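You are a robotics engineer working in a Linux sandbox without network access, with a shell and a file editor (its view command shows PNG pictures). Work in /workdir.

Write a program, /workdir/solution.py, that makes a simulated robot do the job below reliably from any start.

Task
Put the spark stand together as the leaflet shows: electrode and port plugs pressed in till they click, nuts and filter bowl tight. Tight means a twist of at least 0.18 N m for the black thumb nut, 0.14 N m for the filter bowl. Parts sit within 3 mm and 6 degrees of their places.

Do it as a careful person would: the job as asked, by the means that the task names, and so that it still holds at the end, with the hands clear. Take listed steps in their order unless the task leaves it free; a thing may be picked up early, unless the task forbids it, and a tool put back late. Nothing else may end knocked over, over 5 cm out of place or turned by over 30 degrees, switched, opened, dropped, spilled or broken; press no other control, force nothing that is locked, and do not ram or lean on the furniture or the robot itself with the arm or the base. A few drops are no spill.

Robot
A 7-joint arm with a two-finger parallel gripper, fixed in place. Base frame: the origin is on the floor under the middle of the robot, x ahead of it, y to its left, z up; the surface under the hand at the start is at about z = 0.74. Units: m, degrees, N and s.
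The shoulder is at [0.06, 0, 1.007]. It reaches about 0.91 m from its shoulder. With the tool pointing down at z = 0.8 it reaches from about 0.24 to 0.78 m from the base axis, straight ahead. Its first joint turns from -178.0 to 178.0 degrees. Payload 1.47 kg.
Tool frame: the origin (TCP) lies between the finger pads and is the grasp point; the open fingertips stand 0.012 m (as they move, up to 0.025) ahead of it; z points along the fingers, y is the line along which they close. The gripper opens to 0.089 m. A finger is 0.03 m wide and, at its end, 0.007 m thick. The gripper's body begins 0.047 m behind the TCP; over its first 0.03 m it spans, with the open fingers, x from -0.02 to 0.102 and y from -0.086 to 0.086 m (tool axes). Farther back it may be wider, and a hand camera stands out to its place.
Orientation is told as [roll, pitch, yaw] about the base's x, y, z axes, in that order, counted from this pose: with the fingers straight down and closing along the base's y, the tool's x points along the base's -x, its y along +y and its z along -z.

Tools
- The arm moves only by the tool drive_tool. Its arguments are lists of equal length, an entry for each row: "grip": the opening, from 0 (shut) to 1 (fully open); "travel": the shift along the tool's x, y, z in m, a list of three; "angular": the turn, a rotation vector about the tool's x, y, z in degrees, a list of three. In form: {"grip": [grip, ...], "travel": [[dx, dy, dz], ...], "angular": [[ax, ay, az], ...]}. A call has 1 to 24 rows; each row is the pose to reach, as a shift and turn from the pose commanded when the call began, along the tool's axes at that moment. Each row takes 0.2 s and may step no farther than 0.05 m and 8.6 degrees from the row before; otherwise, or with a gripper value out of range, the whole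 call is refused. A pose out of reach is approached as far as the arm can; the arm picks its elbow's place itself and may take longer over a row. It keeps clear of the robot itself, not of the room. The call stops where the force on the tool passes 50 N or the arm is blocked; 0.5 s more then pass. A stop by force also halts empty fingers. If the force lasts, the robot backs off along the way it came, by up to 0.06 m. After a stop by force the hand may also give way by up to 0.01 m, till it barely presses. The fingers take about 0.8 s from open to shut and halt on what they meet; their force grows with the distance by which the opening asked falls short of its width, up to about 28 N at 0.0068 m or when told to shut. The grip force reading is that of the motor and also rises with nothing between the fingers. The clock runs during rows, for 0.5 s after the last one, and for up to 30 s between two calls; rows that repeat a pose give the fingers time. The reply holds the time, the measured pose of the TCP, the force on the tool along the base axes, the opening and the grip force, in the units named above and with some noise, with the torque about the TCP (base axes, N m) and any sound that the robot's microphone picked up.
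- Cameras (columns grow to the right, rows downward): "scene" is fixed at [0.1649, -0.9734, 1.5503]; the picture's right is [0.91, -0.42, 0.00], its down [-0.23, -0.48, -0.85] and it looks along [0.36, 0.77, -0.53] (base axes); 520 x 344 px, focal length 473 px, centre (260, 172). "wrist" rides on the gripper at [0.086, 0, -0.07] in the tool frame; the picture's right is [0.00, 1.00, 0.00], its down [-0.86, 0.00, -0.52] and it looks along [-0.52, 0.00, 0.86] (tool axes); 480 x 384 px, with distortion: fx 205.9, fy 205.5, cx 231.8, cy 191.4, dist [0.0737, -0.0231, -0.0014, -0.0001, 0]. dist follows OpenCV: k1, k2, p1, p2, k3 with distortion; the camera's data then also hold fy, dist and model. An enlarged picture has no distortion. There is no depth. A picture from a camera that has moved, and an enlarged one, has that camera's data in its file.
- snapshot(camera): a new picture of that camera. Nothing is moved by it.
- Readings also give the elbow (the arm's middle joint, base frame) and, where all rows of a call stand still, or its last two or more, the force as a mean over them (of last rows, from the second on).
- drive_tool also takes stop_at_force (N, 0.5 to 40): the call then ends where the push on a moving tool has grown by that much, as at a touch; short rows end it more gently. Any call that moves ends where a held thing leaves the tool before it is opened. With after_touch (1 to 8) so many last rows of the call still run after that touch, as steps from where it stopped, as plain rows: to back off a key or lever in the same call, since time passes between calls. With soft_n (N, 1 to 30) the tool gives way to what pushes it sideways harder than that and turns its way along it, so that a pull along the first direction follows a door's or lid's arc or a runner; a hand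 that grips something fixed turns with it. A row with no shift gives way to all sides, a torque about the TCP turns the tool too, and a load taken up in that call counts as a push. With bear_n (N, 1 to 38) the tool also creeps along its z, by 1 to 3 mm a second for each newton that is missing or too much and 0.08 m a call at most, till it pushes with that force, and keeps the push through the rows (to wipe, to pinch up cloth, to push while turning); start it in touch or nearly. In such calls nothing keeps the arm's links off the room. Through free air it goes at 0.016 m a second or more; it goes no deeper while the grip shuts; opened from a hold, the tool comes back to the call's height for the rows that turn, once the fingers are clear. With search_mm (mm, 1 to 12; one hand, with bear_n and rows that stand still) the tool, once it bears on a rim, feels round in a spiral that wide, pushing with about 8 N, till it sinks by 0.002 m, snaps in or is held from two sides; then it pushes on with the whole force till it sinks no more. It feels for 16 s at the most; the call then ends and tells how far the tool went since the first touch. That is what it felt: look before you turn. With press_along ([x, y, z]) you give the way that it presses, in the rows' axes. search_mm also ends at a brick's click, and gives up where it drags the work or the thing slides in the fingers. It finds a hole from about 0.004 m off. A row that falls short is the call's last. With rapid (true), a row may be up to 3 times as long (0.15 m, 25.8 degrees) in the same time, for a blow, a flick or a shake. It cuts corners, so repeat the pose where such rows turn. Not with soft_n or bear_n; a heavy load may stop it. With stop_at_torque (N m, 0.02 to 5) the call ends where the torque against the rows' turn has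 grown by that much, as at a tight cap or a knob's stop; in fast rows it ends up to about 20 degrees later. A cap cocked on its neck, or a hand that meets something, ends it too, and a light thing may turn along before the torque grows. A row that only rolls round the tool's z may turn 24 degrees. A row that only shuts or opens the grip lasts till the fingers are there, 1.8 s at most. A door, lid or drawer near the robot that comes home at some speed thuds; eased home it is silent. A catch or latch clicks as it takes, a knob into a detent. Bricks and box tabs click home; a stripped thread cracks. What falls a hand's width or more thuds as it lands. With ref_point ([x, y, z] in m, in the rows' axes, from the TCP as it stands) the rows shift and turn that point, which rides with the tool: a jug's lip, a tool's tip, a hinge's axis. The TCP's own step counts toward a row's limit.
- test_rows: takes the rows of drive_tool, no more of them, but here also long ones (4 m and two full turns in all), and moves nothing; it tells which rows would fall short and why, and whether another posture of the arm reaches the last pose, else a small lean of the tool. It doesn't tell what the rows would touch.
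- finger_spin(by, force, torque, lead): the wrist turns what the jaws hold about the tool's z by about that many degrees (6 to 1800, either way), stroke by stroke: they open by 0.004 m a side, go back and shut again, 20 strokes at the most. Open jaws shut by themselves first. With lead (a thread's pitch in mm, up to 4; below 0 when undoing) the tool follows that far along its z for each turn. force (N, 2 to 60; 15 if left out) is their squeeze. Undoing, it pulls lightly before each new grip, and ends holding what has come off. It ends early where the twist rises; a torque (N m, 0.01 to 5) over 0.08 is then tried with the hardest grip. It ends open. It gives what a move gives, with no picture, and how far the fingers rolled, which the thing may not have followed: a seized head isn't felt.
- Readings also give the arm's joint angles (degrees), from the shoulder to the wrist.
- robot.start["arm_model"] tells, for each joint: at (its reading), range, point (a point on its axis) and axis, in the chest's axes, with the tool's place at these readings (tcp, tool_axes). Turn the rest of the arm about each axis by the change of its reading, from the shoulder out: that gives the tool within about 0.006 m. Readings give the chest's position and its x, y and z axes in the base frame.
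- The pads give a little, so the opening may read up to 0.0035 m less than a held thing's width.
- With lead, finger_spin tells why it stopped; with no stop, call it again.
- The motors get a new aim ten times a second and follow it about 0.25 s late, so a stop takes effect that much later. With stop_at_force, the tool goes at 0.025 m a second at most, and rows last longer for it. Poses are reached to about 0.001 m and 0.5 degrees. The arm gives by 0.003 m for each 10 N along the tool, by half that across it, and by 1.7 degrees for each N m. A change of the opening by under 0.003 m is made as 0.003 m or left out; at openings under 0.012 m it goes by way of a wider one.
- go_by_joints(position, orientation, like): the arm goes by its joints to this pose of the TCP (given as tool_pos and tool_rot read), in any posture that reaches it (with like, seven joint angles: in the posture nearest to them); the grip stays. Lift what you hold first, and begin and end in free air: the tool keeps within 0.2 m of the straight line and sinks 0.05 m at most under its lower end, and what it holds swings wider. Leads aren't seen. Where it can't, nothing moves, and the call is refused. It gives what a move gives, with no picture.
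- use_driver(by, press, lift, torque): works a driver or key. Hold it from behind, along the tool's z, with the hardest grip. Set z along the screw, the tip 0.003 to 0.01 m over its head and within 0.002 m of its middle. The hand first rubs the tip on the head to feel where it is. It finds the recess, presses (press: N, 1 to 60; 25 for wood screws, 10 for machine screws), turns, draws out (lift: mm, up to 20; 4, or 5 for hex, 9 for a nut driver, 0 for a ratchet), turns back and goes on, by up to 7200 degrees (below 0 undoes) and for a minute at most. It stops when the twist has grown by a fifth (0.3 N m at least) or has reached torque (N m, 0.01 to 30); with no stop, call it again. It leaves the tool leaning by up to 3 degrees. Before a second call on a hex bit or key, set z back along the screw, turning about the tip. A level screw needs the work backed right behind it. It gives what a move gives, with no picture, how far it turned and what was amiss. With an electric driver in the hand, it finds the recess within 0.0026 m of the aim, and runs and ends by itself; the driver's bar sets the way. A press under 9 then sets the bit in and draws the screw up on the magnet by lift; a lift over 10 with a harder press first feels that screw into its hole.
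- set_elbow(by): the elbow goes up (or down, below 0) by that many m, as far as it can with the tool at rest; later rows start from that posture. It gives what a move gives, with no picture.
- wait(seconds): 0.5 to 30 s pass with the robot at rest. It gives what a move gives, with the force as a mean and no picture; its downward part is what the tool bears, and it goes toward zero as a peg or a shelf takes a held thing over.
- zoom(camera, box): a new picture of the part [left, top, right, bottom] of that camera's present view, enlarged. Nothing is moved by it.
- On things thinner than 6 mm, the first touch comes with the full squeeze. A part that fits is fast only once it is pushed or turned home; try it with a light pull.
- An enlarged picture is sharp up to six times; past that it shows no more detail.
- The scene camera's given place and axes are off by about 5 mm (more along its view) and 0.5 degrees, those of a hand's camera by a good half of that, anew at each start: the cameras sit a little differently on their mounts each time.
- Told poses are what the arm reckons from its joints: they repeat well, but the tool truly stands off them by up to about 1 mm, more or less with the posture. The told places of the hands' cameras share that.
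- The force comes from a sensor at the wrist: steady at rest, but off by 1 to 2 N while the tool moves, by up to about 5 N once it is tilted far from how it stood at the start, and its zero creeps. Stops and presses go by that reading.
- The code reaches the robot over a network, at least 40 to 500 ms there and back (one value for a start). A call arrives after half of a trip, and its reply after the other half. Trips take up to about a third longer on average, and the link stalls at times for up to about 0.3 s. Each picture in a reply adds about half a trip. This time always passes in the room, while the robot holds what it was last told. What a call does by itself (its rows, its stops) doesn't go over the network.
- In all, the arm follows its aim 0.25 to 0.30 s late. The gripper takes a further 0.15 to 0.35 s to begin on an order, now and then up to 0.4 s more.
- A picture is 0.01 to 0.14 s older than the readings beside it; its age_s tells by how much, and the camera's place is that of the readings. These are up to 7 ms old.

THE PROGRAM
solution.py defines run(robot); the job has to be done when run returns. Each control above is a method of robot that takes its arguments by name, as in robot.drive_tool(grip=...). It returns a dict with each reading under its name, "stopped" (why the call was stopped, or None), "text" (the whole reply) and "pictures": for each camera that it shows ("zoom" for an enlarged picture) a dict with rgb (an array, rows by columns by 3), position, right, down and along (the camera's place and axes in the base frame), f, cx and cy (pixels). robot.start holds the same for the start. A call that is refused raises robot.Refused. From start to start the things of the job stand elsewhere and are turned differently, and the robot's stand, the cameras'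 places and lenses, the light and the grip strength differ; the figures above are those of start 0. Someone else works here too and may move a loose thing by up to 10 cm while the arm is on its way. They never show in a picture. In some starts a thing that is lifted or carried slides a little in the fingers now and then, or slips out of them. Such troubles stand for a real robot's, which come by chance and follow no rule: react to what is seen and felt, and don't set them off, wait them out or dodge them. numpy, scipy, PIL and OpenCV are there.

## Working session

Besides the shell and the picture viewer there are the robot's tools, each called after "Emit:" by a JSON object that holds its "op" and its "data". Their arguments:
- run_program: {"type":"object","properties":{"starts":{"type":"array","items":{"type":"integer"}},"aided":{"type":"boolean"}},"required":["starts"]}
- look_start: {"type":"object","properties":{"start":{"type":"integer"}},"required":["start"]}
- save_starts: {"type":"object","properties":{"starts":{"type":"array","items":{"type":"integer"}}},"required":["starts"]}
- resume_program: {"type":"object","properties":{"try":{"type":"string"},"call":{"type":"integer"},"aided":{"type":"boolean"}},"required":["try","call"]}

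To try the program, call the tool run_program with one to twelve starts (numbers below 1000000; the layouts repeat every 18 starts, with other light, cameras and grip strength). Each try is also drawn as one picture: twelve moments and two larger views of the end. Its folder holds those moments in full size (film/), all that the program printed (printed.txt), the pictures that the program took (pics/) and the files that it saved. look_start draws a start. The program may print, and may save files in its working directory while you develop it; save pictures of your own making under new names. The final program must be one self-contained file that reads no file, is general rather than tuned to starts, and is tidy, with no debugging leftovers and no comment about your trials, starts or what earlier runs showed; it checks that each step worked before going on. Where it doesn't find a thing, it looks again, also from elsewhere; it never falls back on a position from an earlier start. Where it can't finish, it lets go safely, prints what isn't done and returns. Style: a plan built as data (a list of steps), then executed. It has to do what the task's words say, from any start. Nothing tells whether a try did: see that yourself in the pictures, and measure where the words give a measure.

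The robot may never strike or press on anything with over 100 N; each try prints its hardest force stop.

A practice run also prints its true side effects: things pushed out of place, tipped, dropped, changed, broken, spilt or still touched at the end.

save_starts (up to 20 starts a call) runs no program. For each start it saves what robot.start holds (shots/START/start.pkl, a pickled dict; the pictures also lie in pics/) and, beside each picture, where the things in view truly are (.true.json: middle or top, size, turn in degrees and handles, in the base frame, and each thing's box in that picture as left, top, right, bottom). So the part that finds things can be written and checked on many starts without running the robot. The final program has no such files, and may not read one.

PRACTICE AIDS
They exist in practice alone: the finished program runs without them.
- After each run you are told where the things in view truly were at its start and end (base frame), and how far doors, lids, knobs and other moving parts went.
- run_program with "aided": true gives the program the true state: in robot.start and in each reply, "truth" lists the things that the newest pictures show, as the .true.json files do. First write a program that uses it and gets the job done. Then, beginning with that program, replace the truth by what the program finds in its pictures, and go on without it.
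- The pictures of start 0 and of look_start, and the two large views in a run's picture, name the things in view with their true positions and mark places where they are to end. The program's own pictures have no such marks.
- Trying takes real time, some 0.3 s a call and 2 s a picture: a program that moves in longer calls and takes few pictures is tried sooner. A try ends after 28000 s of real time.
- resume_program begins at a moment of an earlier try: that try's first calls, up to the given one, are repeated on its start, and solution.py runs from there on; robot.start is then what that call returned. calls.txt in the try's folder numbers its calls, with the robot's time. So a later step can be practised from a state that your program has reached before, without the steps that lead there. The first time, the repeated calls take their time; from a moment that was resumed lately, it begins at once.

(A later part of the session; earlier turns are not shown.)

```bash
cd /workdir; cat src/50_arm.py
```

```text
# ---------------------------------------------------------------------------
# The arm and the room it moves in.
# ---------------------------------------------------------------------------

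OUT_OF_REACH = "out of reach"


class Setback(Exception):
    """Something did not go as meant; the step is looked at and tried afresh."""


class Relief:
    """Height map of the table and of what stands on it."""

    CELL, BORDER = 1.5, 90.0

    def __init__(self, things, table):
        pieces = [carry(place, piece) for shape, place in things for piece in shape.pieces]
        spread = np.vstack(pieces or [np.zeros((1, 3))])[:, :2]
        self.origin = spread.min(0) - self.BORDER
        columns, rows = ((spread.max(0) + self.BORDER - self.origin) / self.CELL).astype(int)
        heights = np.full((rows, columns), table, np.float32)
        for piece in sorted(pieces, key=lambda p: p[:, 2].max()):
            cells = np.rint((piece[:, :2] - self.origin) / self.CELL).astype(np.int32)
            cv2.fillConvexPoly(heights, cv2.convexHull(cells), float(piece[:, 2].max()))
        self.table, self.grown = table, {0: heights}

    def height(self, points, margin=0):
        """The height of the highest thing within the margin of each point."""
        if margin not in self.grown:
            size = 2 * round(margin / self.CELL) + 1
            form = cv2.MORPH_ELLIPSE if margin < 20 else cv2.MORPH_RECT
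            self.grown[margin] = cv2.dilate(self.grown[0], cv2.getStructuringElement(form, (size, size)))
        heights = self.grown[margin]
        cells = np.rint((points[..., :2] - self.origin) / self.CELL).astype(int)
        return heights[cells[..., 1].clip(0, heights.shape[0] - 1), cells[..., 0].clip(0, heights.shape[1] - 1)]

    def level_round(self, spot):
        """The height of the ground close round a spot, whatever peg or stud stands on the spot itself."""
        return float(np.median(self.height(spot + 12.5 * np.array([heading(a) for a in range(0, 360, 40)]))))

    def hides(self, points, eye):
        """Which of the points the map hides from the eye."""
        rays = points[:, None] + unit(eye - points)[:, None] * np.arange(2.0, 90.0, 2.5)[:, None]
        return (rays[..., 2] < self.height(rays) - 0.5).any(1)

    def headroom(self, tools, points, margin, floor=0.0):
        """For each tool pose, by how much points that ride on the tool stay over the map and a floor."""
        result = []
        for tool in tools:
            placed = carry(tool, points)
            result.append((placed[:, 2] - np.maximum(self.height(placed, margin), floor)).min())
        return np.array(result)

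    def elbow_room(self, tool, points):
        """How far points on the tool stay from things beside them (coarsely); 0 if they touch."""
        placed, room = carry(tool, points), 0
        for margin in (1.5, 3, 6, 10):
            if (placed[:, 2] - self.height(placed, margin)).min() < 0.9:
                break
            room = margin
        return room


class Kinematics:
    """The arm's joints, for telling which poses it takes with ease."""

    LOW = np.array([-165.0, -100, -165, 40, -160, -85, -162])
    HIGH = np.array([165.0, 100, 165, 170, 160, 160, 162])

    def __init__(self, start):
        model = start["arm_model"]
        chest = pose(np.multiply(start["chest position"], 1000), np.transpose(start["chest axes"]))
        self.readings = np.array(model["at"])
        self.pivots = carry(chest, np.multiply(model["point"], 1000))
        self.axes = unit(model["axis"]) @ chest[:3, :3].T
        self.tool = chest @ pose(np.multiply(model["tcp"], 1000), squared_up(np.transpose(model["tool_axes"])))
        self.shoulder = self.pivots[0]

    def forward(self, joints):
        """Tool poses, joint pivots and joint axes for many sets of joint angles."""
        count = len(joints)
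        rotation, offset = np.tile(np.eye(3), (count, 1, 1)), np.zeros((count, 3))
        pivots, axes = np.zeros((2, count, 7, 3))
        for j in range(7):
            axes[:, j] = rotation @ self.axes[j]
            pivots[:, j] = rotation @ self.pivots[j] + offset
            step = Rotation.from_rotvec(axes[:, j] * (joints[:, j, None] - self.readings[j]), degrees=True)
            rotation = step.as_matrix() @ rotation
            offset = step.apply(offset - pivots[:, j]) + pivots[:, j]
        tools = np.tile(np.eye(4), (count, 1, 1))
        tools[:, :3, :3] = rotation @ self.tool[:3, :3]
        tools[:, :3, 3] = rotation @ self.tool[:3, 3] + offset
        return tools, pivots, axes

    def solve(self, goals):
        """Elbow-up joint angles for each goal, the pivots, and the degrees left to the nearest limit."""
        goals = np.asarray(goals)
        joints = np.tile([0.0, 25, 0, 90, 0, 65, 0], (len(goals), 1))
        wrists = goals[:, :3, 3] - 200 * goals[:, :3, 2] - self.shoulder
        joints[:, 0] = np.degrees(np.arctan2(wrists[:, 1], wrists[:, 0]))
        joints[:, 6] = wrapped(180 + joints[:, 0] - [yaw_and_tilt(goal)[0] for goal in goals])
        free = [0, 1, 3, 4, 5, 6]
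        for _ in range(25):
            tools, pivots, axes = self.forward(joints)
            twist = Rotation.from_matrix(goals[:, :3, :3] @ tools[:, :3, :3].transpose(0, 2, 1)).as_rotvec()
            error = np.c_[goals[:, :3, 3] - tools[:, :3, 3], 300 * twist]
            miss = np.linalg.norm(error, axis=1)
            if miss.max() < 0.5:
                break
            slope = np.concatenate([np.cross(axes, tools[:, None, :3, 3] - pivots), 300 * axes], 2)[:, free]
            damped = slope @ slope.transpose(0, 2, 1) + np.eye(6) * (100 + 30 * miss)[:, None, None]
            joints[:, free] += np.degrees(np.linalg.solve(damped, slope @ error[..., None])[..., 0]).clip(-25, 25)
            joints[:, 3] = np.maximum(joints[:, 3], 28)
        joints[:, 6] = wrapped(joints[:, 6])
        slack = np.minimum(joints - self.LOW, self.HIGH - joints)
        slack[miss > 2] = -99
        return joints, pivots, slack


def squared_up(matrix):
    u, _, v = np.linalg.svd(matrix)
    return u @ v


def yaw_and_tilt(tool):
    """Splits the tool's attitude into a yaw and a tilt (a rotation vector in the yawed frame)."""
    attitude = tool[:3, :3] @ TOOL_DOWN
    tilt = swing(Z, attitude[:, 2])
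    yaw = bearing((tilt.T @ attitude)[:, 0])
    return yaw, turn(-yaw * Z) @ turn_of(tilt)


def between(start, goal, share):
    rotation = turn(turn_of(start[:3, :3].T @ goal[:3, :3]) * share)
    return pose(start[:3, 3] + share * (goal[:3, 3] - start[:3, 3]), start[:3, :3] @ rotation)


def straight(start, goal, step=40.0):
    count = max(norm(goal[:3, 3] - start[:3, 3]) / step, norm(turn_of(inverse(start) @ goal)) / 7.5)
    count = max(1, math.ceil(count))
    return [between(start, goal, (i + 1) / count) for i in range(count)]


class Arm:
    """The robot's controls, in terms of poses."""

    def __init__(self, robot):
        self.robot = robot
        self.kinematics = Kinematics(robot.start)
        self.heard, self.trail = "", []
        self.take(robot.start)
        self.aim, self.checks = self.tool, 3
        self.grip = self.opening

    def take(self, reply):
        attitude = Rotation.from_euler("xyz", reply["tool_rot"], degrees=True).as_matrix()
        self.tool = pose(np.multiply(reply["tool_pos"], 1000), attitude @ TOOL_DOWN)
        self.joints = np.array(reply["joint angles"])
        self.opening = reply["opening"] * 1000
        self.trail.append((self.tool[:3, 3], self.opening))
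        self.force = np.array(reply.get("mean force", reply["wrist_force"]))
        self.torque = np.array(reply["torque"])
        self.heard += str(reply.get("heard") or "")
        return reply

    def follow(self, path, **options):
        """Drives through closely spaced poses; tells why it stopped early, if it did."""
        for first in range(0, len(path), 24):
            rows = [inverse(self.aim) @ goal for goal in path[first:first + 24]]
            reply = self.take(self.robot.drive_tool(
                grip=[min(self.grip / FULL_OPENING, 1.0)] * len(rows),
                travel=[(row[:3, 3] / 1000).tolist() for row in rows],
                angular=[turn_of(row).tolist() for row in rows], **options))
            last = path[first + len(rows) - 1]
            self.aim = pose(last[:3, 3], squared_up(last[:3, :3]))
            stop = reply["stopped"] or (OUT_OF_REACH if OUT_OF_REACH in reply["text"] else None)
            if stop or "bear_n" in options:
                self.lose_aim()
            if stop:
                return stop
        return None

    def line(self, goal, step=40.0, **options):
        return self.follow(straight(self.aim, goal, step), **options)

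    def glide(self, goal):
        """Goes straight to the goal and stays till the arm has come to rest."""
        return self.follow(straight(self.aim, goal) + [goal] * 2)

    def bear(self, force, rows=8, **options):
        """Pushes straight down with a force."""
        down = self.aim[:3, :3].T @ -Z
        return self.follow([self.aim] * rows, bear_n=force, press_along=down.tolist(), **options)

        self.grip = opening
        return self.follow([self.aim] * 2)

    def spin(self, degrees, pitch, torque):
        """Turns what stands between the fingers along its thread; tells why it stopped early, if it did."""
        sense, left = math.copysign(1, degrees), abs(degrees)
        for _ in range(6):
            if left < 6:
                break
            reply = self.take(self.robot.finger_spin(by=sense * min(left, 1800), force=15, torque=torque,
                                                     lead=sense * pitch))
            self.lose_aim()
            self.grip = self.opening
            if reply["stopped"]:
                return reply["stopped"]
            left -= abs(reply["fingers rolled"])
        return ""

    def lose_aim(self):
        """The robot has changed its commanded pose by itself; the measured one stands in for it."""
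        self.aim, self.checks = self.tool, 0

    def check_aim(self):
        """In free air the tool is where it was told to be, so its reading improves the aim."""
        self.checks += 1
        self.aim = between(self.aim, self.tool, max(1 / self.checks, 0.25))

    def line_up(self, goal, point=None):
        """Goes to the goal as nearly as the motors' whole millimetres allow.

        Given a point ahead of the tool, a slight tilt takes up what it is still off sideways.
        """
        reference = np.zeros(3) if point is None else point
        stop = self.glide(goal)
        for _ in range(3):
            miss = carry(goal, reference) - carry(self.tool, reference)
            if stop or abs(miss).max() < 0.7:
                break
            stop = self.glide(shifted(self.aim, np.where(abs(miss) > 0.6, np.rint(miss), 0)))
        miss = (carry(goal, reference) - carry(self.tool, reference)) * (1, 1, 0)
        if point is not None and not stop and norm(miss) > 0.25:
            lever = self.tool[:3, :3] @ point
            tilt = np.degrees(np.cross(lever, miss) / (lever @ lever)).clip(-1, 1) * (1, 1, 0)
            stop = self.glide(nudged(self.aim, np.r_[0, 0, 0, tilt]))
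        return stop

    def skin(self):
        """Points on the hand, with the fingers both as they are and as they are told to be."""
        return np.vstack([hand_skin(opening) for opening in {round(self.opening), round(self.grip)}])

    def ease(self, tools, relief):
        """For each tool pose, its joint angles and how many degrees it is from being awkward."""
        joints, pivots, slack = self.kinematics.solve(tools)
        wrist = np.stack([pivots[:, 5], pivots[:, 6], (pivots[:, 3] + 3 * pivots[:, 5]) / 4], 1)
        low = (wrist[..., 2] - relief.height(wrist, 55)).min(1) < 70
        return joints, np.where(low, -99, slack.min(1))

    def routes(self, goal):
        """Level ways to the goal, as lists of poses: the direct one, then one nearer to the robot."""
        (yaw, tilt), (end_yaw, end_tilt) = yaw_and_tilt(self.aim), yaw_and_tilt(goal)
        start, end = self.aim[:3, 3], goal[:3, 3]
        joints = self.kinematics.solve([goal])[0][0]
        sweep = wrapped(bearing(end - self.kinematics.shoulder) - bearing(start - self.kinematics.shoulder))
        expected = yaw + sweep - (joints[6] - self.joints[6])
        end_yaw = expected + wrapped(end_yaw - expected)
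        first, last = np.r_[start, yaw, tilt], np.r_[end, end_yaw, end_tilt]
        level = np.r_[1, 1, 1, 1, 0, 0, 0]

        def drawn_in(stop):
            out = np.r_[stop[:2], 0.0]
            return np.r_[stop[:3] - unit(out) * (norm(out) - np.clip(norm(out), 420, 560)), stop[3:]] * level

        wide_swing = abs(end_yaw - yaw) > 60 and max(norm(tilt), norm(end_tilt)) > 30
        for stops in ([first, first * level, last * level, last] if wide_swing else [first, last],
                      [first, drawn_in(first), drawn_in(last), last]):
            route = [self.aim]
            for a, b in zip(stops, stops[1:]):
                count = math.ceil(max(norm((b - a)[:3]) / 35, norm((b - a)[3:]) / 7.5, 1))
                route += [pose(s[:3], turn(Z * s[3]) @ turn(s[4:]) @ TOOL_DOWN)
                          for s in np.linspace(a, b, count + 1)[1:]]
            yield route

    def way(self, goal, relief, load):
        """Poses that lead up, across and down to the goal, clear of any part that may have been moved."""
        body = np.vstack([self.skin(), *load])
        floors = (TALLEST_PART, 0) if norm(goal[:2, 3] - self.aim[:2, 3]) > 60 else (0,)
        choices = []
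        for floor, route in itertools.product(floors, self.routes(goal)):
            heights = np.array([p[2, 3] for p in route])
            needed = heights - relief.headroom(route, body, 18, relief.table + floor) + 16
            rising, falling = np.maximum.accumulate(needed), np.maximum.accumulate(needed[::-1])[::-1]
            heights = np.maximum(heights, maximum_filter1d(np.minimum(rising, falling), 7, mode="nearest"))
            route = [shifted(p, Z * (height - p[2, 3])) for p, height in zip(route, heights)]
            choices.append((self.kinematics.solve(route)[2][:, :6].min(), route))
            if choices[-1][0] > -1:
                break
        path, here = [], self.aim
        for there in max(choices, key=lambda choice: choice[0])[1] + [goal]:
            if not np.allclose(here, there, atol=1e-3):
                path += straight(here, there)
            here = there
        return path + [goal] * 2

    def twisted(self):
        """Whether the shoulder or the wrist has drifted far from the posture that the planning counts on."""
        drift = abs(self.joints - self.kinematics.solve([self.tool])[0][0])
        return drift[2] > 80 or drift[4] > 100

    def untwist(self):
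        """Takes up the elbow-up posture anew, high over the near side of the table."""
        ahead = bearing(self.tool[:3, 3])
        clear = pose(heading(ahead) * 480 + Z * (TABLE_HEIGHT + 330), hand_axes(ahead + 180))
        self.line(shifted(self.aim, Z * np.clip(clear[2, 3] - self.aim[2, 3], 0, 90)))
        self.line(pose(clear[:3, 3], self.aim[:3, :3]))
        self.take(self.robot.go_by_joints(
            position=(clear[:3, 3] / 1000).tolist(), orientation=[0.0, 0.0, wrapped(ahead + 180)],
            like=self.kinematics.solve([clear])[0][0].tolist()))
        self.lose_aim()
        note("untwist", self.joints.round())

    def travel(self, goal, relief, load=()):
        if not load and self.twisted():
            self.untwist()
        stop = self.follow(self.way(goal, relief, load))
        if stop == OUT_OF_REACH:
            self.untwist()
            stop = self.follow(self.way(goal, relief, load))
        if stop:
            raise Setback(f"the arm was stopped on its way: {stop}")
        self.check_aim()
```

```bash
cd /workdir; cat src/60_bench.py src/70_grasps.py
```

```text
# ---------------------------------------------------------------------------
# Looking round, and keeping track of what is where.
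# ---------------------------------------------------------------------------

class Eye:
    """The hand's camera."""

    def __init__(self, arm):
        self.arm = arm
        self.lens = arm.robot.start["pictures"]["wrist"]
        self.bracket = inverse(arm.tool) @ told_pose(self.lens)
        self.mount, self.cast = np.eye(4), None

    def picture(self, point=None, span=None):
        """The whole view, or an enlarged one that is span wide at the point."""
        height, width = self.lens["rgb"].shape[:2]
        box = np.array([0.0, 0.0, width, height])
        if point is not None:
            seen = carry(inverse(self.arm.tool @ self.bracket @ self.mount), point)
            centre = seen[:2] / seen[2] * self.lens["f"] + (self.lens["cx"], self.lens["cy"])
            size = box[2:] * np.clip(self.lens["f"] * span / seen[2] / width, 1 / 6, 1)
            corner = np.clip(centre - size / 2, 0, box[2:] - size)
            box = np.r_[corner, corner + size]
        picture = self.arm.robot.zoom(camera="wrist", box=box.tolist())["pictures"]["zoom"]
        if self.cast is None:
            self.cast = colour_cast(picture["rgb"])
        return View(picture, told_pose(picture) @ inverse(self.bracket), self.arm.opening, self.mount, self.cast)

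    def stations(self, point, distance, relief):
        """Tool poses from which the point is in plain view, with their joint angles and a cost for each."""
        tools, costs = [], []
        for yaw, lean, (across, up), stretch in itertools.product(
                range(0, 360, 30), (-15, 5, 30), ((0, -6), (-24, -14), (24, -14)), (1.0, 1.6)):
            attitude = hand_axes(bearing(point) + yaw, lean)
            ray = unit([math.tan(math.radians(across)), math.tan(math.radians(up)), 1])
            tools.append(pose(point - attitude @ carry(CAMERA_ON_TOOL, ray * distance * stretch), attitude))
            costs.append(60 * (stretch - 1) + 0.2 * abs(across) + 0.2 * abs(lean - 5))
        tools, costs = np.array(tools), np.array(costs)
        joints, ease = self.arm.ease(tools, relief)
        usable = ease > 4
        usable[usable] = relief.headroom(tools[usable], self.arm.skin(), 18) > 20
        costs = costs + [40 * relief.hides(point[None] + 6 * Z, (tool @ CAMERA_ON_TOOL)[:3, 3])[0] for tool in tools]
        return tools[usable], joints[usable], costs[usable]

    def look(self, point, span, distance, relief, count, unlike=()):
        """Pictures of a point from well separated directions, the first of them from above."""
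        tools, joints, costs = self.stations(point, distance, relief)
        if not len(tools):
            raise Setback("a spot cannot be looked at")
        directions = unit((tools @ CAMERA_ON_TOOL)[:, :3, 3] - point)
        slants, views = np.degrees(np.arccos(directions[:, 2])), []
        for _ in range(count):
            earlier = [unit(view.eye - point) for view in [*unlike, *views]]
            if earlier:
                apart = np.degrees(np.arccos((directions @ np.transpose(earlier)).max(1).clip(-1, 1)))
                dislike = 3 * np.maximum(45 - apart, 0) + 2 * np.maximum(slants - 45, 0)
            else:
                dislike = 2 * np.maximum(slants - 10, 0)
            effort = 0.15 * abs(joints - self.arm.joints).max(1)
            self.arm.travel(tools[(costs + dislike + effort).argmin()], relief)
            views.append(self.picture(point, span))
        return views


class Bench:
    """What is known of the table and of the things on it."""

    def __init__(self, eye, wanted):
        self.eye, self.arm = eye, eye.arm
        self.wanted = list(wanted)      # the kinds of the parts that are still to be fitted
        self.base = None
        self.boards, self.leaflet = [], []
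        self.loose, self.fitted = [], {}
        self.mistaken = []
        self.overview, self.surveyed = None, False

    def assembly(self):
        return [(part.kind.shape, self.base @ part.place) for part in self.fitted.values()]

    def fixed(self):
        return [(BASE, self.base)] + self.boards + self.leaflet + self.assembly()

    def floor(self):
        """Relief of all that a loose part may lie on."""
        return Relief([(BASE, self.base)] + self.boards + self.assembly(), self.table)

    def relief(self, without=None):
        things = self.fixed() + [(part.kind.shape, part.place) for part in self.loose]
        return Relief([(shape, place) for shape, place in things
                       if without is None or shape is not without.kind.shape
                       or norm(place[:3, 3] - without.place[:3, 3]) > 12], self.table)

    @property
    def table(self):
        return self.base[2, 3]

    def rise_to_overview(self, direction):
        tall = Relief([], TABLE_HEIGHT + 160)
        self.arm.travel(pose(heading(direction) * 470 + Z * (TABLE_HEIGHT + 390), hand_axes(direction + 180, 28)), tall)
        self.overview = self.eye.picture()

    def find_fixed_things(self):
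        """Finds the base, the boards and the leaflet from high above."""
        ahead = 0 if self.base is None else bearing(self.base[:3, 3])
        for aside in (0, 20, -20, 45, -45, 75, -75):
            self.rise_to_overview(ahead + aside)
            base = find_base(self.overview, Relief(self.assembly(), TABLE_HEIGHT))
            if base is not None:
                break
        else:
            raise Setback("the base is not to be seen")
        if abs(wrapped(bearing(base[:3, 3]) - ahead - aside)) > 8:
            self.rise_to_overview(bearing(base[:3, 3]))
        self.base = base if self.base is None else pose(np.r_[base[:2, 3], self.table], base[:3, :3])
        self.boards = find_boards(self.overview, self.eye.picture)
        leaflet = find_leaflet(self.overview)
        if leaflet is None:
            leaflet = pose(base[:3, 3] + 140 * heading(bearing(base[:3, 3])), turn(Z * (bearing(base[:3, 3]) - 90)))
        self.leaflet = [(LEAFLET, leaflet)]

    def calibrate(self):
        """Looks at the base from all round, to learn just how the camera sits and where the base is."""
        middle, relief, views = self.base[:3, 3] + 30 * Z, self.relief(), []
        for yaw, lean, distance in ((180, 20, 250), (-100, -10, 230), (-35, 15, 210), (35, 0, 260), (100, 5, 210)):
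            attitude = hand_axes(bearing(middle) + yaw, lean)
            tools = [pose(middle - attitude @ carry(CAMERA_ON_TOOL, unit((0, -0.14, 1)) * (distance + more)), attitude)
                     for more in (0, 40, 80)]
            usable = (self.arm.ease(tools, relief)[1] > 0) & (relief.headroom(tools, self.arm.skin(), 18) > 35)
            if usable.any():
                self.arm.travel(tools[usable.argmax()], relief)
                views.append(self.eye.picture(middle, 290))
        if len(views) < 3:
            raise Setback("the base cannot be looked at from all round")
        correction, base, support = calibrate(views, self.base, Relief(self.assembly(), self.table))
        note("calibrated", round(support, 2))
        if support < 0.45:
            raise Setback("the base does not look as it should")
        self.eye.mount, self.base = self.eye.mount @ correction, base
        self.overview.remount(self.eye.mount)

    def plausible(self, part):
        """Whether a part could be there: not inside anything, and not in mid-air."""
        core = carry(part.place, part.kind.shape.middle + 0.6 * (part.kind.shape.points - part.kind.shape.middle))
        buried = np.any([shape.holds(carry(inverse(place), core)) for shape, place in self.fixed()], 0)
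        mistaken = any(kind is part.kind and norm(spot - part.middle) < 10 for kind, spot in self.mistaken)
        foot = carry(part.place, part.kind.shape.points)[:, 2].min() - self.table
        return np.mean(buried) < 0.4 and -8 < foot < 100 and not mistaken

    def sightings(self, kind, views):
        """All that could be a part of this kind in a pair of views."""
        floor, backdrop = self.floor(), Relief(self.leaflet, self.table)
        for first, view in enumerate(views):
            for pixel in blobs(kind, view, 7):
                if not backdrop.hides(view.ground(pixel, self.table + 12)[None], view.eye)[0]:
                    starts = guesses(kind, views[first:] + views[:first], pixel, floor)
                    part = best_fit([start for start in starts if self.plausible(start)][:3], views, floor)
                    if part and part.merit > 0.45 and self.plausible(part):
                        yield part

    def survey(self, spots, span=430):
        """Looks round the spots for loose parts; what is known of other places is kept."""
        for spot in spots:
            spot = np.r_[spot[:2], self.table + 20]
            views = self.eye.look(spot, span, 330, self.relief(), 2)
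            found = [part for part in self.loose
                     if not all(view.shows(view.project(part.middle), 40) for view in views)]
            for kind in dict.fromkeys(self.wanted):
                found += self.sightings(kind, views)
            self.loose = []
            for part in sorted(found, key=lambda part: -part.merit):
                apart = all(norm(part.middle - other.middle) > 0.4 * (min(part.kind.widths) + min(other.kind.widths))
                            for other in self.loose)
                if apart and len(self.known(part.kind)) < self.wanted.count(part.kind):
                    self.loose.append(part)

    def known(self, kind):
        return [part for part in self.loose if part.kind is kind]

    def examine(self, part):
        """Looks closely at a part; gives it as it now stands, or None if it is not there."""
        kind, relief = part.kind, self.relief()
        floor, cover = self.floor(), self.relief(without=part)
        span, views = 2 * kind.shape.reach + 60, []
        for count, enough in ((2, 0.72), (1, 0.62), (1, 0.5)):
            views += self.eye.look(part.middle, span, 170, relief, count, views)
            found = find_near(part, views, floor, cover)
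            if found.merit < 0.35 or found.merit > enough:
                break
        self.loose.remove(part)
        if found.merit < 0.5 or not self.plausible(found):
            return None
        self.loose.append(found)
        return found

    def search_spots(self, last_seen):
        """Lists of spots to look round for a missing part, each list farther afield than the one before."""
        base, ahead = self.base[:3, 3], bearing(self.base[:3, 3])
        if last_seen is not None:
            yield [last_seen]
        for _, place in self.boards:
            yield [place[:3, 3]]
        yield [base]
        for aside, out in ((0, 380), (35, 420), (-35, 420), (40, 680), (-40, 680), (15, 740), (-15, 740)):
            yield [heading(ahead + aside) * out]

    def locate(self, kind, last_seen=None):
        """A loose part of this kind, seen from close by just now."""
        searches = self.search_spots(last_seen)
        while True:
            for part in sorted(self.known(kind), key=lambda part: -part.merit):
                found = self.examine(part)
                if found:
                    return found
                self.mistaken.append((kind, part.middle))
                if last_seen is None:
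                    last_seen = part.middle
                    searches = self.search_spots(last_seen)
            spots = next(searches, None)
            if spots is None:
                self.mistaken = []
                raise Setback(f"the {kind.name} is not to be seen")
            self.survey(spots)

    def free_spots(self, near):
        """Spots of bare table to stand a part on, the handiest first."""
        cell = 10.0
        grid = level_grid(heading(bearing(self.base[:3, 3])) * 450, 400, cell, self.table)
        bare = (self.overview.overhead(["table"], grid)[0] > 0.3) & (self.relief().height(grid, 6) < self.table + 2)
        bare = cv2.morphologyEx(np.uint8(bare), cv2.MORPH_CLOSE, np.ones((2, 2)))
        room = cv2.distanceTransform(np.pad(bare, 1), cv2.DIST_L2, 5)[1:-1, 1:-1] * cell
        out = np.linalg.norm(grid[..., :2], axis=-1)
        cost = (0.15 * np.linalg.norm(grid - near, axis=-1) + abs(out - np.clip(out, 390, 520))
                + 3 * np.maximum(100 - room, 0) + 1e4 * (room < 45))
        spots = []
        while len(spots) < 4 and cost.min() < 1e4:
            spots.append(grid[np.unravel_index(cost.argmin(), cost.shape)])
            cost[np.linalg.norm(grid - spots[-1], axis=-1) < 110] = 1e4
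        return spots

# ---------------------------------------------------------------------------
# Choosing how to take a part so that it can also be set down.
# ---------------------------------------------------------------------------

@dataclass(frozen=True)
class Grasp:
    """A way to hold a part. Slant is the angle between the fingers and the part's axis."""

    held: np.ndarray        # the part's pose in the tool's frame
    width: float
    slant: float
    cost: float


@dataclass(frozen=True)
class Stance:
    """A pose of the hand at a part, with the opening that there is room for."""

    tool: np.ndarray
    opening: float
    cost: float


@functools.lru_cache(maxsize=None)
def grasps(kind, slant):
    """Grasps that close along the part's y, the best first."""
    width, found = kind.widths[-1], []
    attitude = turn(Y * slant) @ TOOL_DOWN
    heights = np.linspace(*kind.waist, 41)
    lines = heights[:, None] * Z + np.array([0] if kind.round else [0, -2.5, 2.5])[:, None, None] * X
    if slant == 0:
        tips = [(kind.tip + more) * Z for more in (0, 3, -3, 6, 9, 13)]
    else:
        step = 1.5 if np.ptp(kind.waist) < 20 or kind is SLIDE else 3.0
        tips = [x * X + z * Z for x in np.arange(-15, 15.1, step)
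                for z in np.arange(kind.waist[0] - 6, kind.waist[1] + 9, step)]
    for rank, tip in enumerate(tips):
        across, _, ahead = np.moveaxis((lines - tip) @ attitude, -1, 0)
        covered = max((abs(across) < PAD_WIDTH / 2 - 1) & (ahead < -0.4) & (ahead > -PAD_LENGTH), key=np.sum)
        contact = covered.mean() * np.ptp(kind.waist)
        held = inverse(pose(tip - attitude[:, 2] * fingertip(width), attitude))
        if contact >= min(5.5, 0.55 * np.ptp(kind.waist)) and carry(held, kind.shape.points)[:, 2].min() > -36:
            off_centre = abs(heights[covered].mean() - heights.mean()) + abs(tip[0]) / 5
            cost = 6 * rank if slant == 0 else 10 + 1.5 * max(20 - contact, 0) + 0.5 * off_centre
            found.append(Grasp(held, width, slant, cost))
    return sorted(found, key=lambda grasp: grasp.cost)


def equivalents(kind, place, step=15):
    """The poses in which a part looks the same as in this one, chosen so that its y is level."""
    places = [place]
    if kind.either_end and place[2, 2] < 0.3:
        places.append(place @ pose(kind.height * Z, turn(Y * 180)))
    result = []
    for place in places:
        spins = (0, 180)
        if kind.round:
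            level = bearing(place[2, :2]) if abs(place[2, 2]) < 0.999 else 0.0
            spins = level + (np.arange(0, 360, step) if abs(place[2, 2]) > 0.85 else
                             np.array([0, 180, 15, -15, 165, 195]))
        result += [place @ pose(axes=turn(Z * spin)) for spin in spins]
    return result


class Reach:
    """Rates poses of the hand at a part that may stand in any of several poses."""

    def __init__(self, arm, places, relief, gaps):
        self.arm, self.places, self.relief, self.gaps = arm, np.array(places), relief, gaps
        self.eased = {}

    def costs(self, grasp):
        """How awkward the arm is for each of the poses; all grasps of one slant are much alike in that."""
        if grasp.slant not in self.eased:
            tools = self.places @ inverse(grasp.held)
            costs = np.full(len(tools), np.inf)
            downward = tools[:, 2, 2] < -0.42
            if downward.any():
                joints, ease = self.arm.ease(tools[downward], self.relief)
                ease = np.minimum(ease, self.arm.ease(pose(45 * Z) @ tools[downward], self.relief)[1])
                lean = np.degrees(np.arccos(-tools[downward, 2, 2].clip(-1, 1)))
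                costs[downward] = np.where(ease > -1, np.maximum(20 - ease, 0) + 0.04 * abs(joints[:, 6])
                                           + 0.1 * lean + 40 * abs(tools[downward, 2, 1]), np.inf)
            self.eased[grasp.slant] = costs
        return self.eased[grasp.slant]

    def best(self, grasp):
        """The best stance for a grasp, or None."""
        costs, best = self.costs(grasp), None
        for index in np.argsort(costs):
            if costs[index] >= (best.cost if best else np.inf):
                break
            tool = self.places[index] @ inverse(grasp.held)
            if self.relief.elbow_room(tool, hand_skin(round(grasp.width))) == 0:
                continue
            for rank, gap in enumerate(self.gaps):
                opening = min(round(grasp.width + gap), 88)
                room = self.relief.elbow_room(tool, hand_skin(opening))
                cost = costs[index] + 8 * rank + 40 / max(room, 1e-6) - 4
                if room and (best is None or cost < best.cost):
                    best = Stance(tool, opening, cost)
        return best


def plan_move(kind, taking, setting, slants):
    """The best (grasp, stance to take it, stance to set it down) over the slants, or None."""
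    best, lowest = None, np.inf
    for slant in slants:
        for grasp in grasps(kind, slant):
            floor = grasp.cost + taking.costs(grasp).min()
            if floor >= lowest or floor + setting.costs(grasp).min() >= lowest:
                break
            take = taking.best(grasp)
            put = take and setting.best(grasp)
            if put and grasp.cost + take.cost + put.cost < lowest:
                best, lowest = (grasp, take, put), grasp.cost + take.cost + put.cost
    return best
```

```bash
cd /workdir; cat src/80_work.py src/85_threads.py
```

```text
# ---------------------------------------------------------------------------
# Handling the parts.
# ---------------------------------------------------------------------------

def both_ways(*slants):
    return tuple(dict.fromkeys(sign * slant for slant in slants for sign in (1, -1)))


# The slants of the fingers to try when a part goes into its seat, is stood up, is laid down or is on its head.
SLIGHT = both_ways(0, 15, 30)
SEATING = dict.fromkeys((NUT, SLIDE, BLUE_PLUG, RED_PLUG), both_ways(0, 15, 30, 45, 55, 62))
TURNING = both_ways(0, 20, 35, 45, 52, 58, 64)
LAYING = both_ways(90, 70, 110, 125, 135, 145, 55, 35)
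OVERTURNED = (180, *both_ways(165, 150))
GAPS = (18, 11, 7)          # how much wider than a part the fingers may come down round it


def upright_at(spot):
    return [pose(spot, turn(Z * yaw)) for yaw in range(0, 360, 15)]


def inverted_at(kind, spot):
    return [place @ pose(kind.height * Z, turn(Y * 180)) for place in upright_at(spot)]


def lying_at(kind, spot):
    """Poses of a part that lies across the arm's reach, where the hand can lean either way."""
    return [resting(kind, turn(Z * (bearing(spot) + yaw)) @ turn(Y * tilt), spot, spot[2])
            for yaw in (90, -90) for tilt in (90, -90)]


class Hand:
    """Takes parts, carries them and sets them down."""

    def __init__(self, bench):
        self.bench, self.arm, self.eye = bench, bench.arm, bench.eye
        self.kind = self.held = self.width = None
        self.slants_used = []

    def trusted(self, slants):
        """The slants but those that have been tried twice on this part already."""
        return [slant for slant in slants if slant == 0 or self.slants_used.count(slant) < 2]

    def load(self):
        return [carry(self.held, self.kind.shape.points)] if self.kind else []

    def rise(self, height):
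        """Goes straight up by at least this much."""
        level = self.arm.tool[2, 3] + height
        for _ in range(2):
            if self.arm.tool[2, 3] < level - 4:
                self.arm.glide(shifted(self.arm.aim, (level - self.arm.tool[2, 3]) * Z))
                self.arm.check_aim()

    def hover(self, part, stance):
        """Goes to where the open fingers are just over the part."""
        self.arm.grip = stance.opening
        top = carry(part.place, part.kind.shape.points)[:, 2].max()
        tips = carry(stance.tool, hand_skin(stance.opening))[:, 2].min()
        self.arm.travel(shifted(stance.tool, Z * (top + 14 - tips)), self.bench.relief())

    def descend(self, goal):
        """Lowers the open fingers round a part; if they touch down just short of the goal, that will do."""
        self.arm.line(goal, step=4, stop_at_force=6)
        short = self.arm.tool[2, 3] - goal[2, 3]
        if short > 4:
            raise Setback("the fingers met something on their way down")
        self.arm.line_up(shifted(goal, Z * (short + 1)) if short > 2 else goal)

    def take(self, part, grasp, stance):
        """Goes over the part, checks that it is still there, grips it and lifts it."""
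        arm, kind = self.arm, part.kind
        self.slants_used.append(grasp.slant)
        self.hover(part, stance)
        view = self.eye.picture(part.middle, 2 * kind.shape.reach + 40)
        again = refined(part, [view], self.bench.relief(without=part), sway=0.01, rise=0.05, rough=())
        note("recheck", (again.middle - part.middle).round(2), round(again.merit, 2))
        if again.merit < 0.35 or norm(again.middle - part.middle) > 3:
            raise Setback(f"the {kind.name} is not where it was")
        goal = shifted(stance.tool, (again.middle - part.middle) / 2)
        self.descend(goal)
        arm.set_grip(0)
        if abs(arm.opening + 0.5 - grasp.width) > 3.5:
            arm.set_grip(stance.opening)
            raise Setback(f"the fingers did not close on the {kind.name}")
        held = inverse(arm.tool) @ goal @ grasp.held
        held[1, 3] = 0
        self.lift(part, held)

    def lift(self, part, held):
        """Lifts a part that the fingers have closed on."""
        self.kind, self.held, self.width = part.kind, held, self.arm.opening
        self.arm.grip = 0
        self.arm.trail.clear()
        self.bench.loose = [other for other in self.bench.loose if other is not part]
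        self.rise(22)
        self.check_hold()

    def holding(self):
        return self.kind is not None and self.arm.opening > self.width - 3

    def lost_at(self):
        """Where the hand was when the part slipped out."""
        return next((at for at, opening in self.arm.trail if opening <= self.width - 3), self.arm.tool[:3, 3])

    def check_hold(self):
        if not self.holding():
            raise Setback(f"the {self.kind.name} slipped out")

    def see_held(self):
        """Measures how the part sits between the fingers."""
        self.check_hold()
        shape = self.kind.shape
        view = self.eye.picture(carry(self.arm.tool @ self.held, shape.middle), 2 * shape.reach + 24)
        keep("held", view, kind=self.kind.name, held=self.held)
        self.held = in_fingers(self.kind, self.held, view, self.bench.relief())

    def tool_for(self, place, tool):
        """The tool pose, much like the given one, that brings the held part to a pose."""
        now = tool @ self.held
        axes = swing(now[:3, 2], place[:3, 2] * np.sign(now[:3, 2] @ place[:3, 2])) @ now[:3, :3]
        if not self.kind.round:
            axes = turn(Z * wrapped(bearing(place[:3, 1]) - bearing(axes[:, 1]), 180)) @ axes
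        middle = self.kind.shape.middle
        return pose(carry(place, middle) - axes @ middle, axes) @ inverse(self.held)

    def let_go(self, opening):
        """Opens the fingers; gives the part as it should now stand."""
        part = Part(self.kind, self.arm.tool @ self.held, 1.0)
        self.bench.loose.append(part)
        self.kind = None
        self.arm.set_grip(opening)
        return part

    def set_down(self, grasp, stance):
        """Stands or lays the held part on the table."""
        arm = self.arm
        arm.travel(shifted(stance.tool, 18 * Z), self.bench.relief(), self.load())
        self.see_held()
        goal = self.tool_for(stance.tool @ grasp.held, stance.tool)
        arm.line(shifted(goal, 8 * Z))
        arm.line(shifted(goal, -9 * Z), step=1, stop_at_force=3)
        self.let_go(stance.opening)
        self.rise(25)

    def put_aside(self):
        """Sets the held part down on the bare table in the grasp that it is in."""
        relief, grasp = self.bench.relief(), Grasp(self.held, self.width, 0, 0)
        for drop, spot in itertools.product((5, 11), self.bench.free_spots(self.arm.tool[:3, 3])):
            places = upright_at(spot + drop * Z) + lying_at(self.kind, spot + drop * Z)
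            stance = Reach(self.arm, places, relief, (18,)).best(grasp)
            if stance:
                return self.set_down(grasp, stance)
        raise Setback(f"there is no room to put down the {self.kind.name}")

    def shift(self, part):
        """Moves a part to the bare table: upright if that can be done, else lying, else on its head.

        Tells whether the fingers could get at it.
        """
        kind, spots, relief = part.kind, self.bench.free_spots(part.middle), self.bench.relief(without=part)
        taking = Reach(self.arm, equivalents(kind, part.place), relief, GAPS)
        choices = [(upright_at(spot), TURNING) for spot in spots if kind.shape is not PLUG_SHAPE]
        choices += [(lying_at(kind, spot + Z * drop), LAYING) for drop in (0, 5) for spot in spots[:2]
                    if kind.height > 10]
        choices += [(inverted_at(kind, spot), OVERTURNED) for spot in spots if part.tilt > 150]
        for places, slants in choices:
            move = plan_move(kind, taking, Reach(self.arm, places, relief, (18,)), self.trusted(slants))
            if move:
                note("turn", kind.name, move[0].slant, [round(m.cost) for m in move])
                self.take(part, *move[:2])
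                self.set_down(move[0], move[2])
                return True
        return False

    def make_room(self, part):
        """Moves the nearest loose part that may be keeping the fingers from this one."""
        def gap(other):
            return norm(other.middle - part.middle) - other.kind.shape.reach - part.kind.shape.reach

        for other in sorted(self.bench.loose, key=gap):
            if other is not part and gap(other) < 45:
                other = self.bench.examine(other)
                if other is None or self.shift(other):
                    return
        raise Setback(f"the fingers cannot get at the {part.kind.name}")

# ---------------------------------------------------------------------------
# Tightening by feel.
# ---------------------------------------------------------------------------

class Knob:
    """A part that is on its thread. Its twist is read with the hand at rest, as turning fast adds drag."""

    STROKE = 44
    FACET = 45              # a nut has eight faces; where the fingers slip, they end on the next pair

    def __init__(self, hand, part, stance):
        self.hand, self.arm = hand, hand.arm
        self.part, self.stance = part, stance
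        self.rolled, self.zero = 0, 0.0

    @contextlib.contextmanager
    def gripped(self):
        """Holds the part by the same faces as before, or ones like them, and lets go in any case."""
        arm = self.arm
        stance = replace(self.stance, tool=self.stance.tool @ pose(axes=turn(Z * (self.rolled % self.FACET))))
        self.hand.hover(self.part, stance)
        self.hand.descend(stance.tool)
        self.zero = arm.torque[2]
        try:
            arm.set_grip(0)
            if abs(arm.opening - self.part.kind.widths[0]) > 3.5:
                raise Setback(f"the fingers did not close on the {self.part.kind.name}")
            arm.follow([arm.aim] * 4, soft_n=1)
            arm.lose_aim()
            yield
        finally:
            arm.set_grip(stance.opening)

    def nudge(self, degrees):
        """Turns a little; gives the twist that is then felt against that."""
        self.arm.follow([self.arm.aim @ pose(axes=turn(Z * degrees))] * 3)
        self.rolled += degrees
        return np.sign(degrees) * (self.arm.torque[2] - self.zero)

    def turn_up(self, twist):
        """Turns on for one stroke at most; tells whether the part has come to take the twist."""
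        felt, end = [0.0, self.nudge(1)], self.rolled + self.STROKE
        while self.rolled < end:
            recent = max(felt[-2:])
            felt.append(self.nudge(1 if recent > 0.8 * twist else 2 if recent > 0.07 or len(felt) < 4 else 8))
            if min(felt[-2:]) > twist or felt[-1] > twist + 0.15:
                note("turned", twist, self.rolled, dev_total(self.part), round(self.arm.opening, 1), np.rint(np.array(felt[-6:]) * 100).astype(int), self.arm.heard)
                return True
        note("stroke", twist, self.rolled, dev_total(self.part), round(self.arm.opening, 1), np.rint(np.array(felt[-6:]) * 100).astype(int), self.arm.heard)
        return False

    def stroke(self, twist):
        with self.gripped():
            return self.turn_up(twist)

    def holds(self, needed, twist):
        """Whether the part resists being undone with the needed twist; it is turned up again afterwards."""
        with self.gripped():
            felt, firm = [], False
            while len(felt) < 14 and not firm:
                felt.append(self.nudge(-1))
                firm = sum(value > needed + 0.02 for value in felt) >= 2
            self.turn_up(twist)
        note("hold", firm, np.rint(np.array(felt) * 100).astype(int))
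        return firm

    def slacken(self):
        with self.gripped():
            for _ in range(11):
                self.nudge(-8)
```

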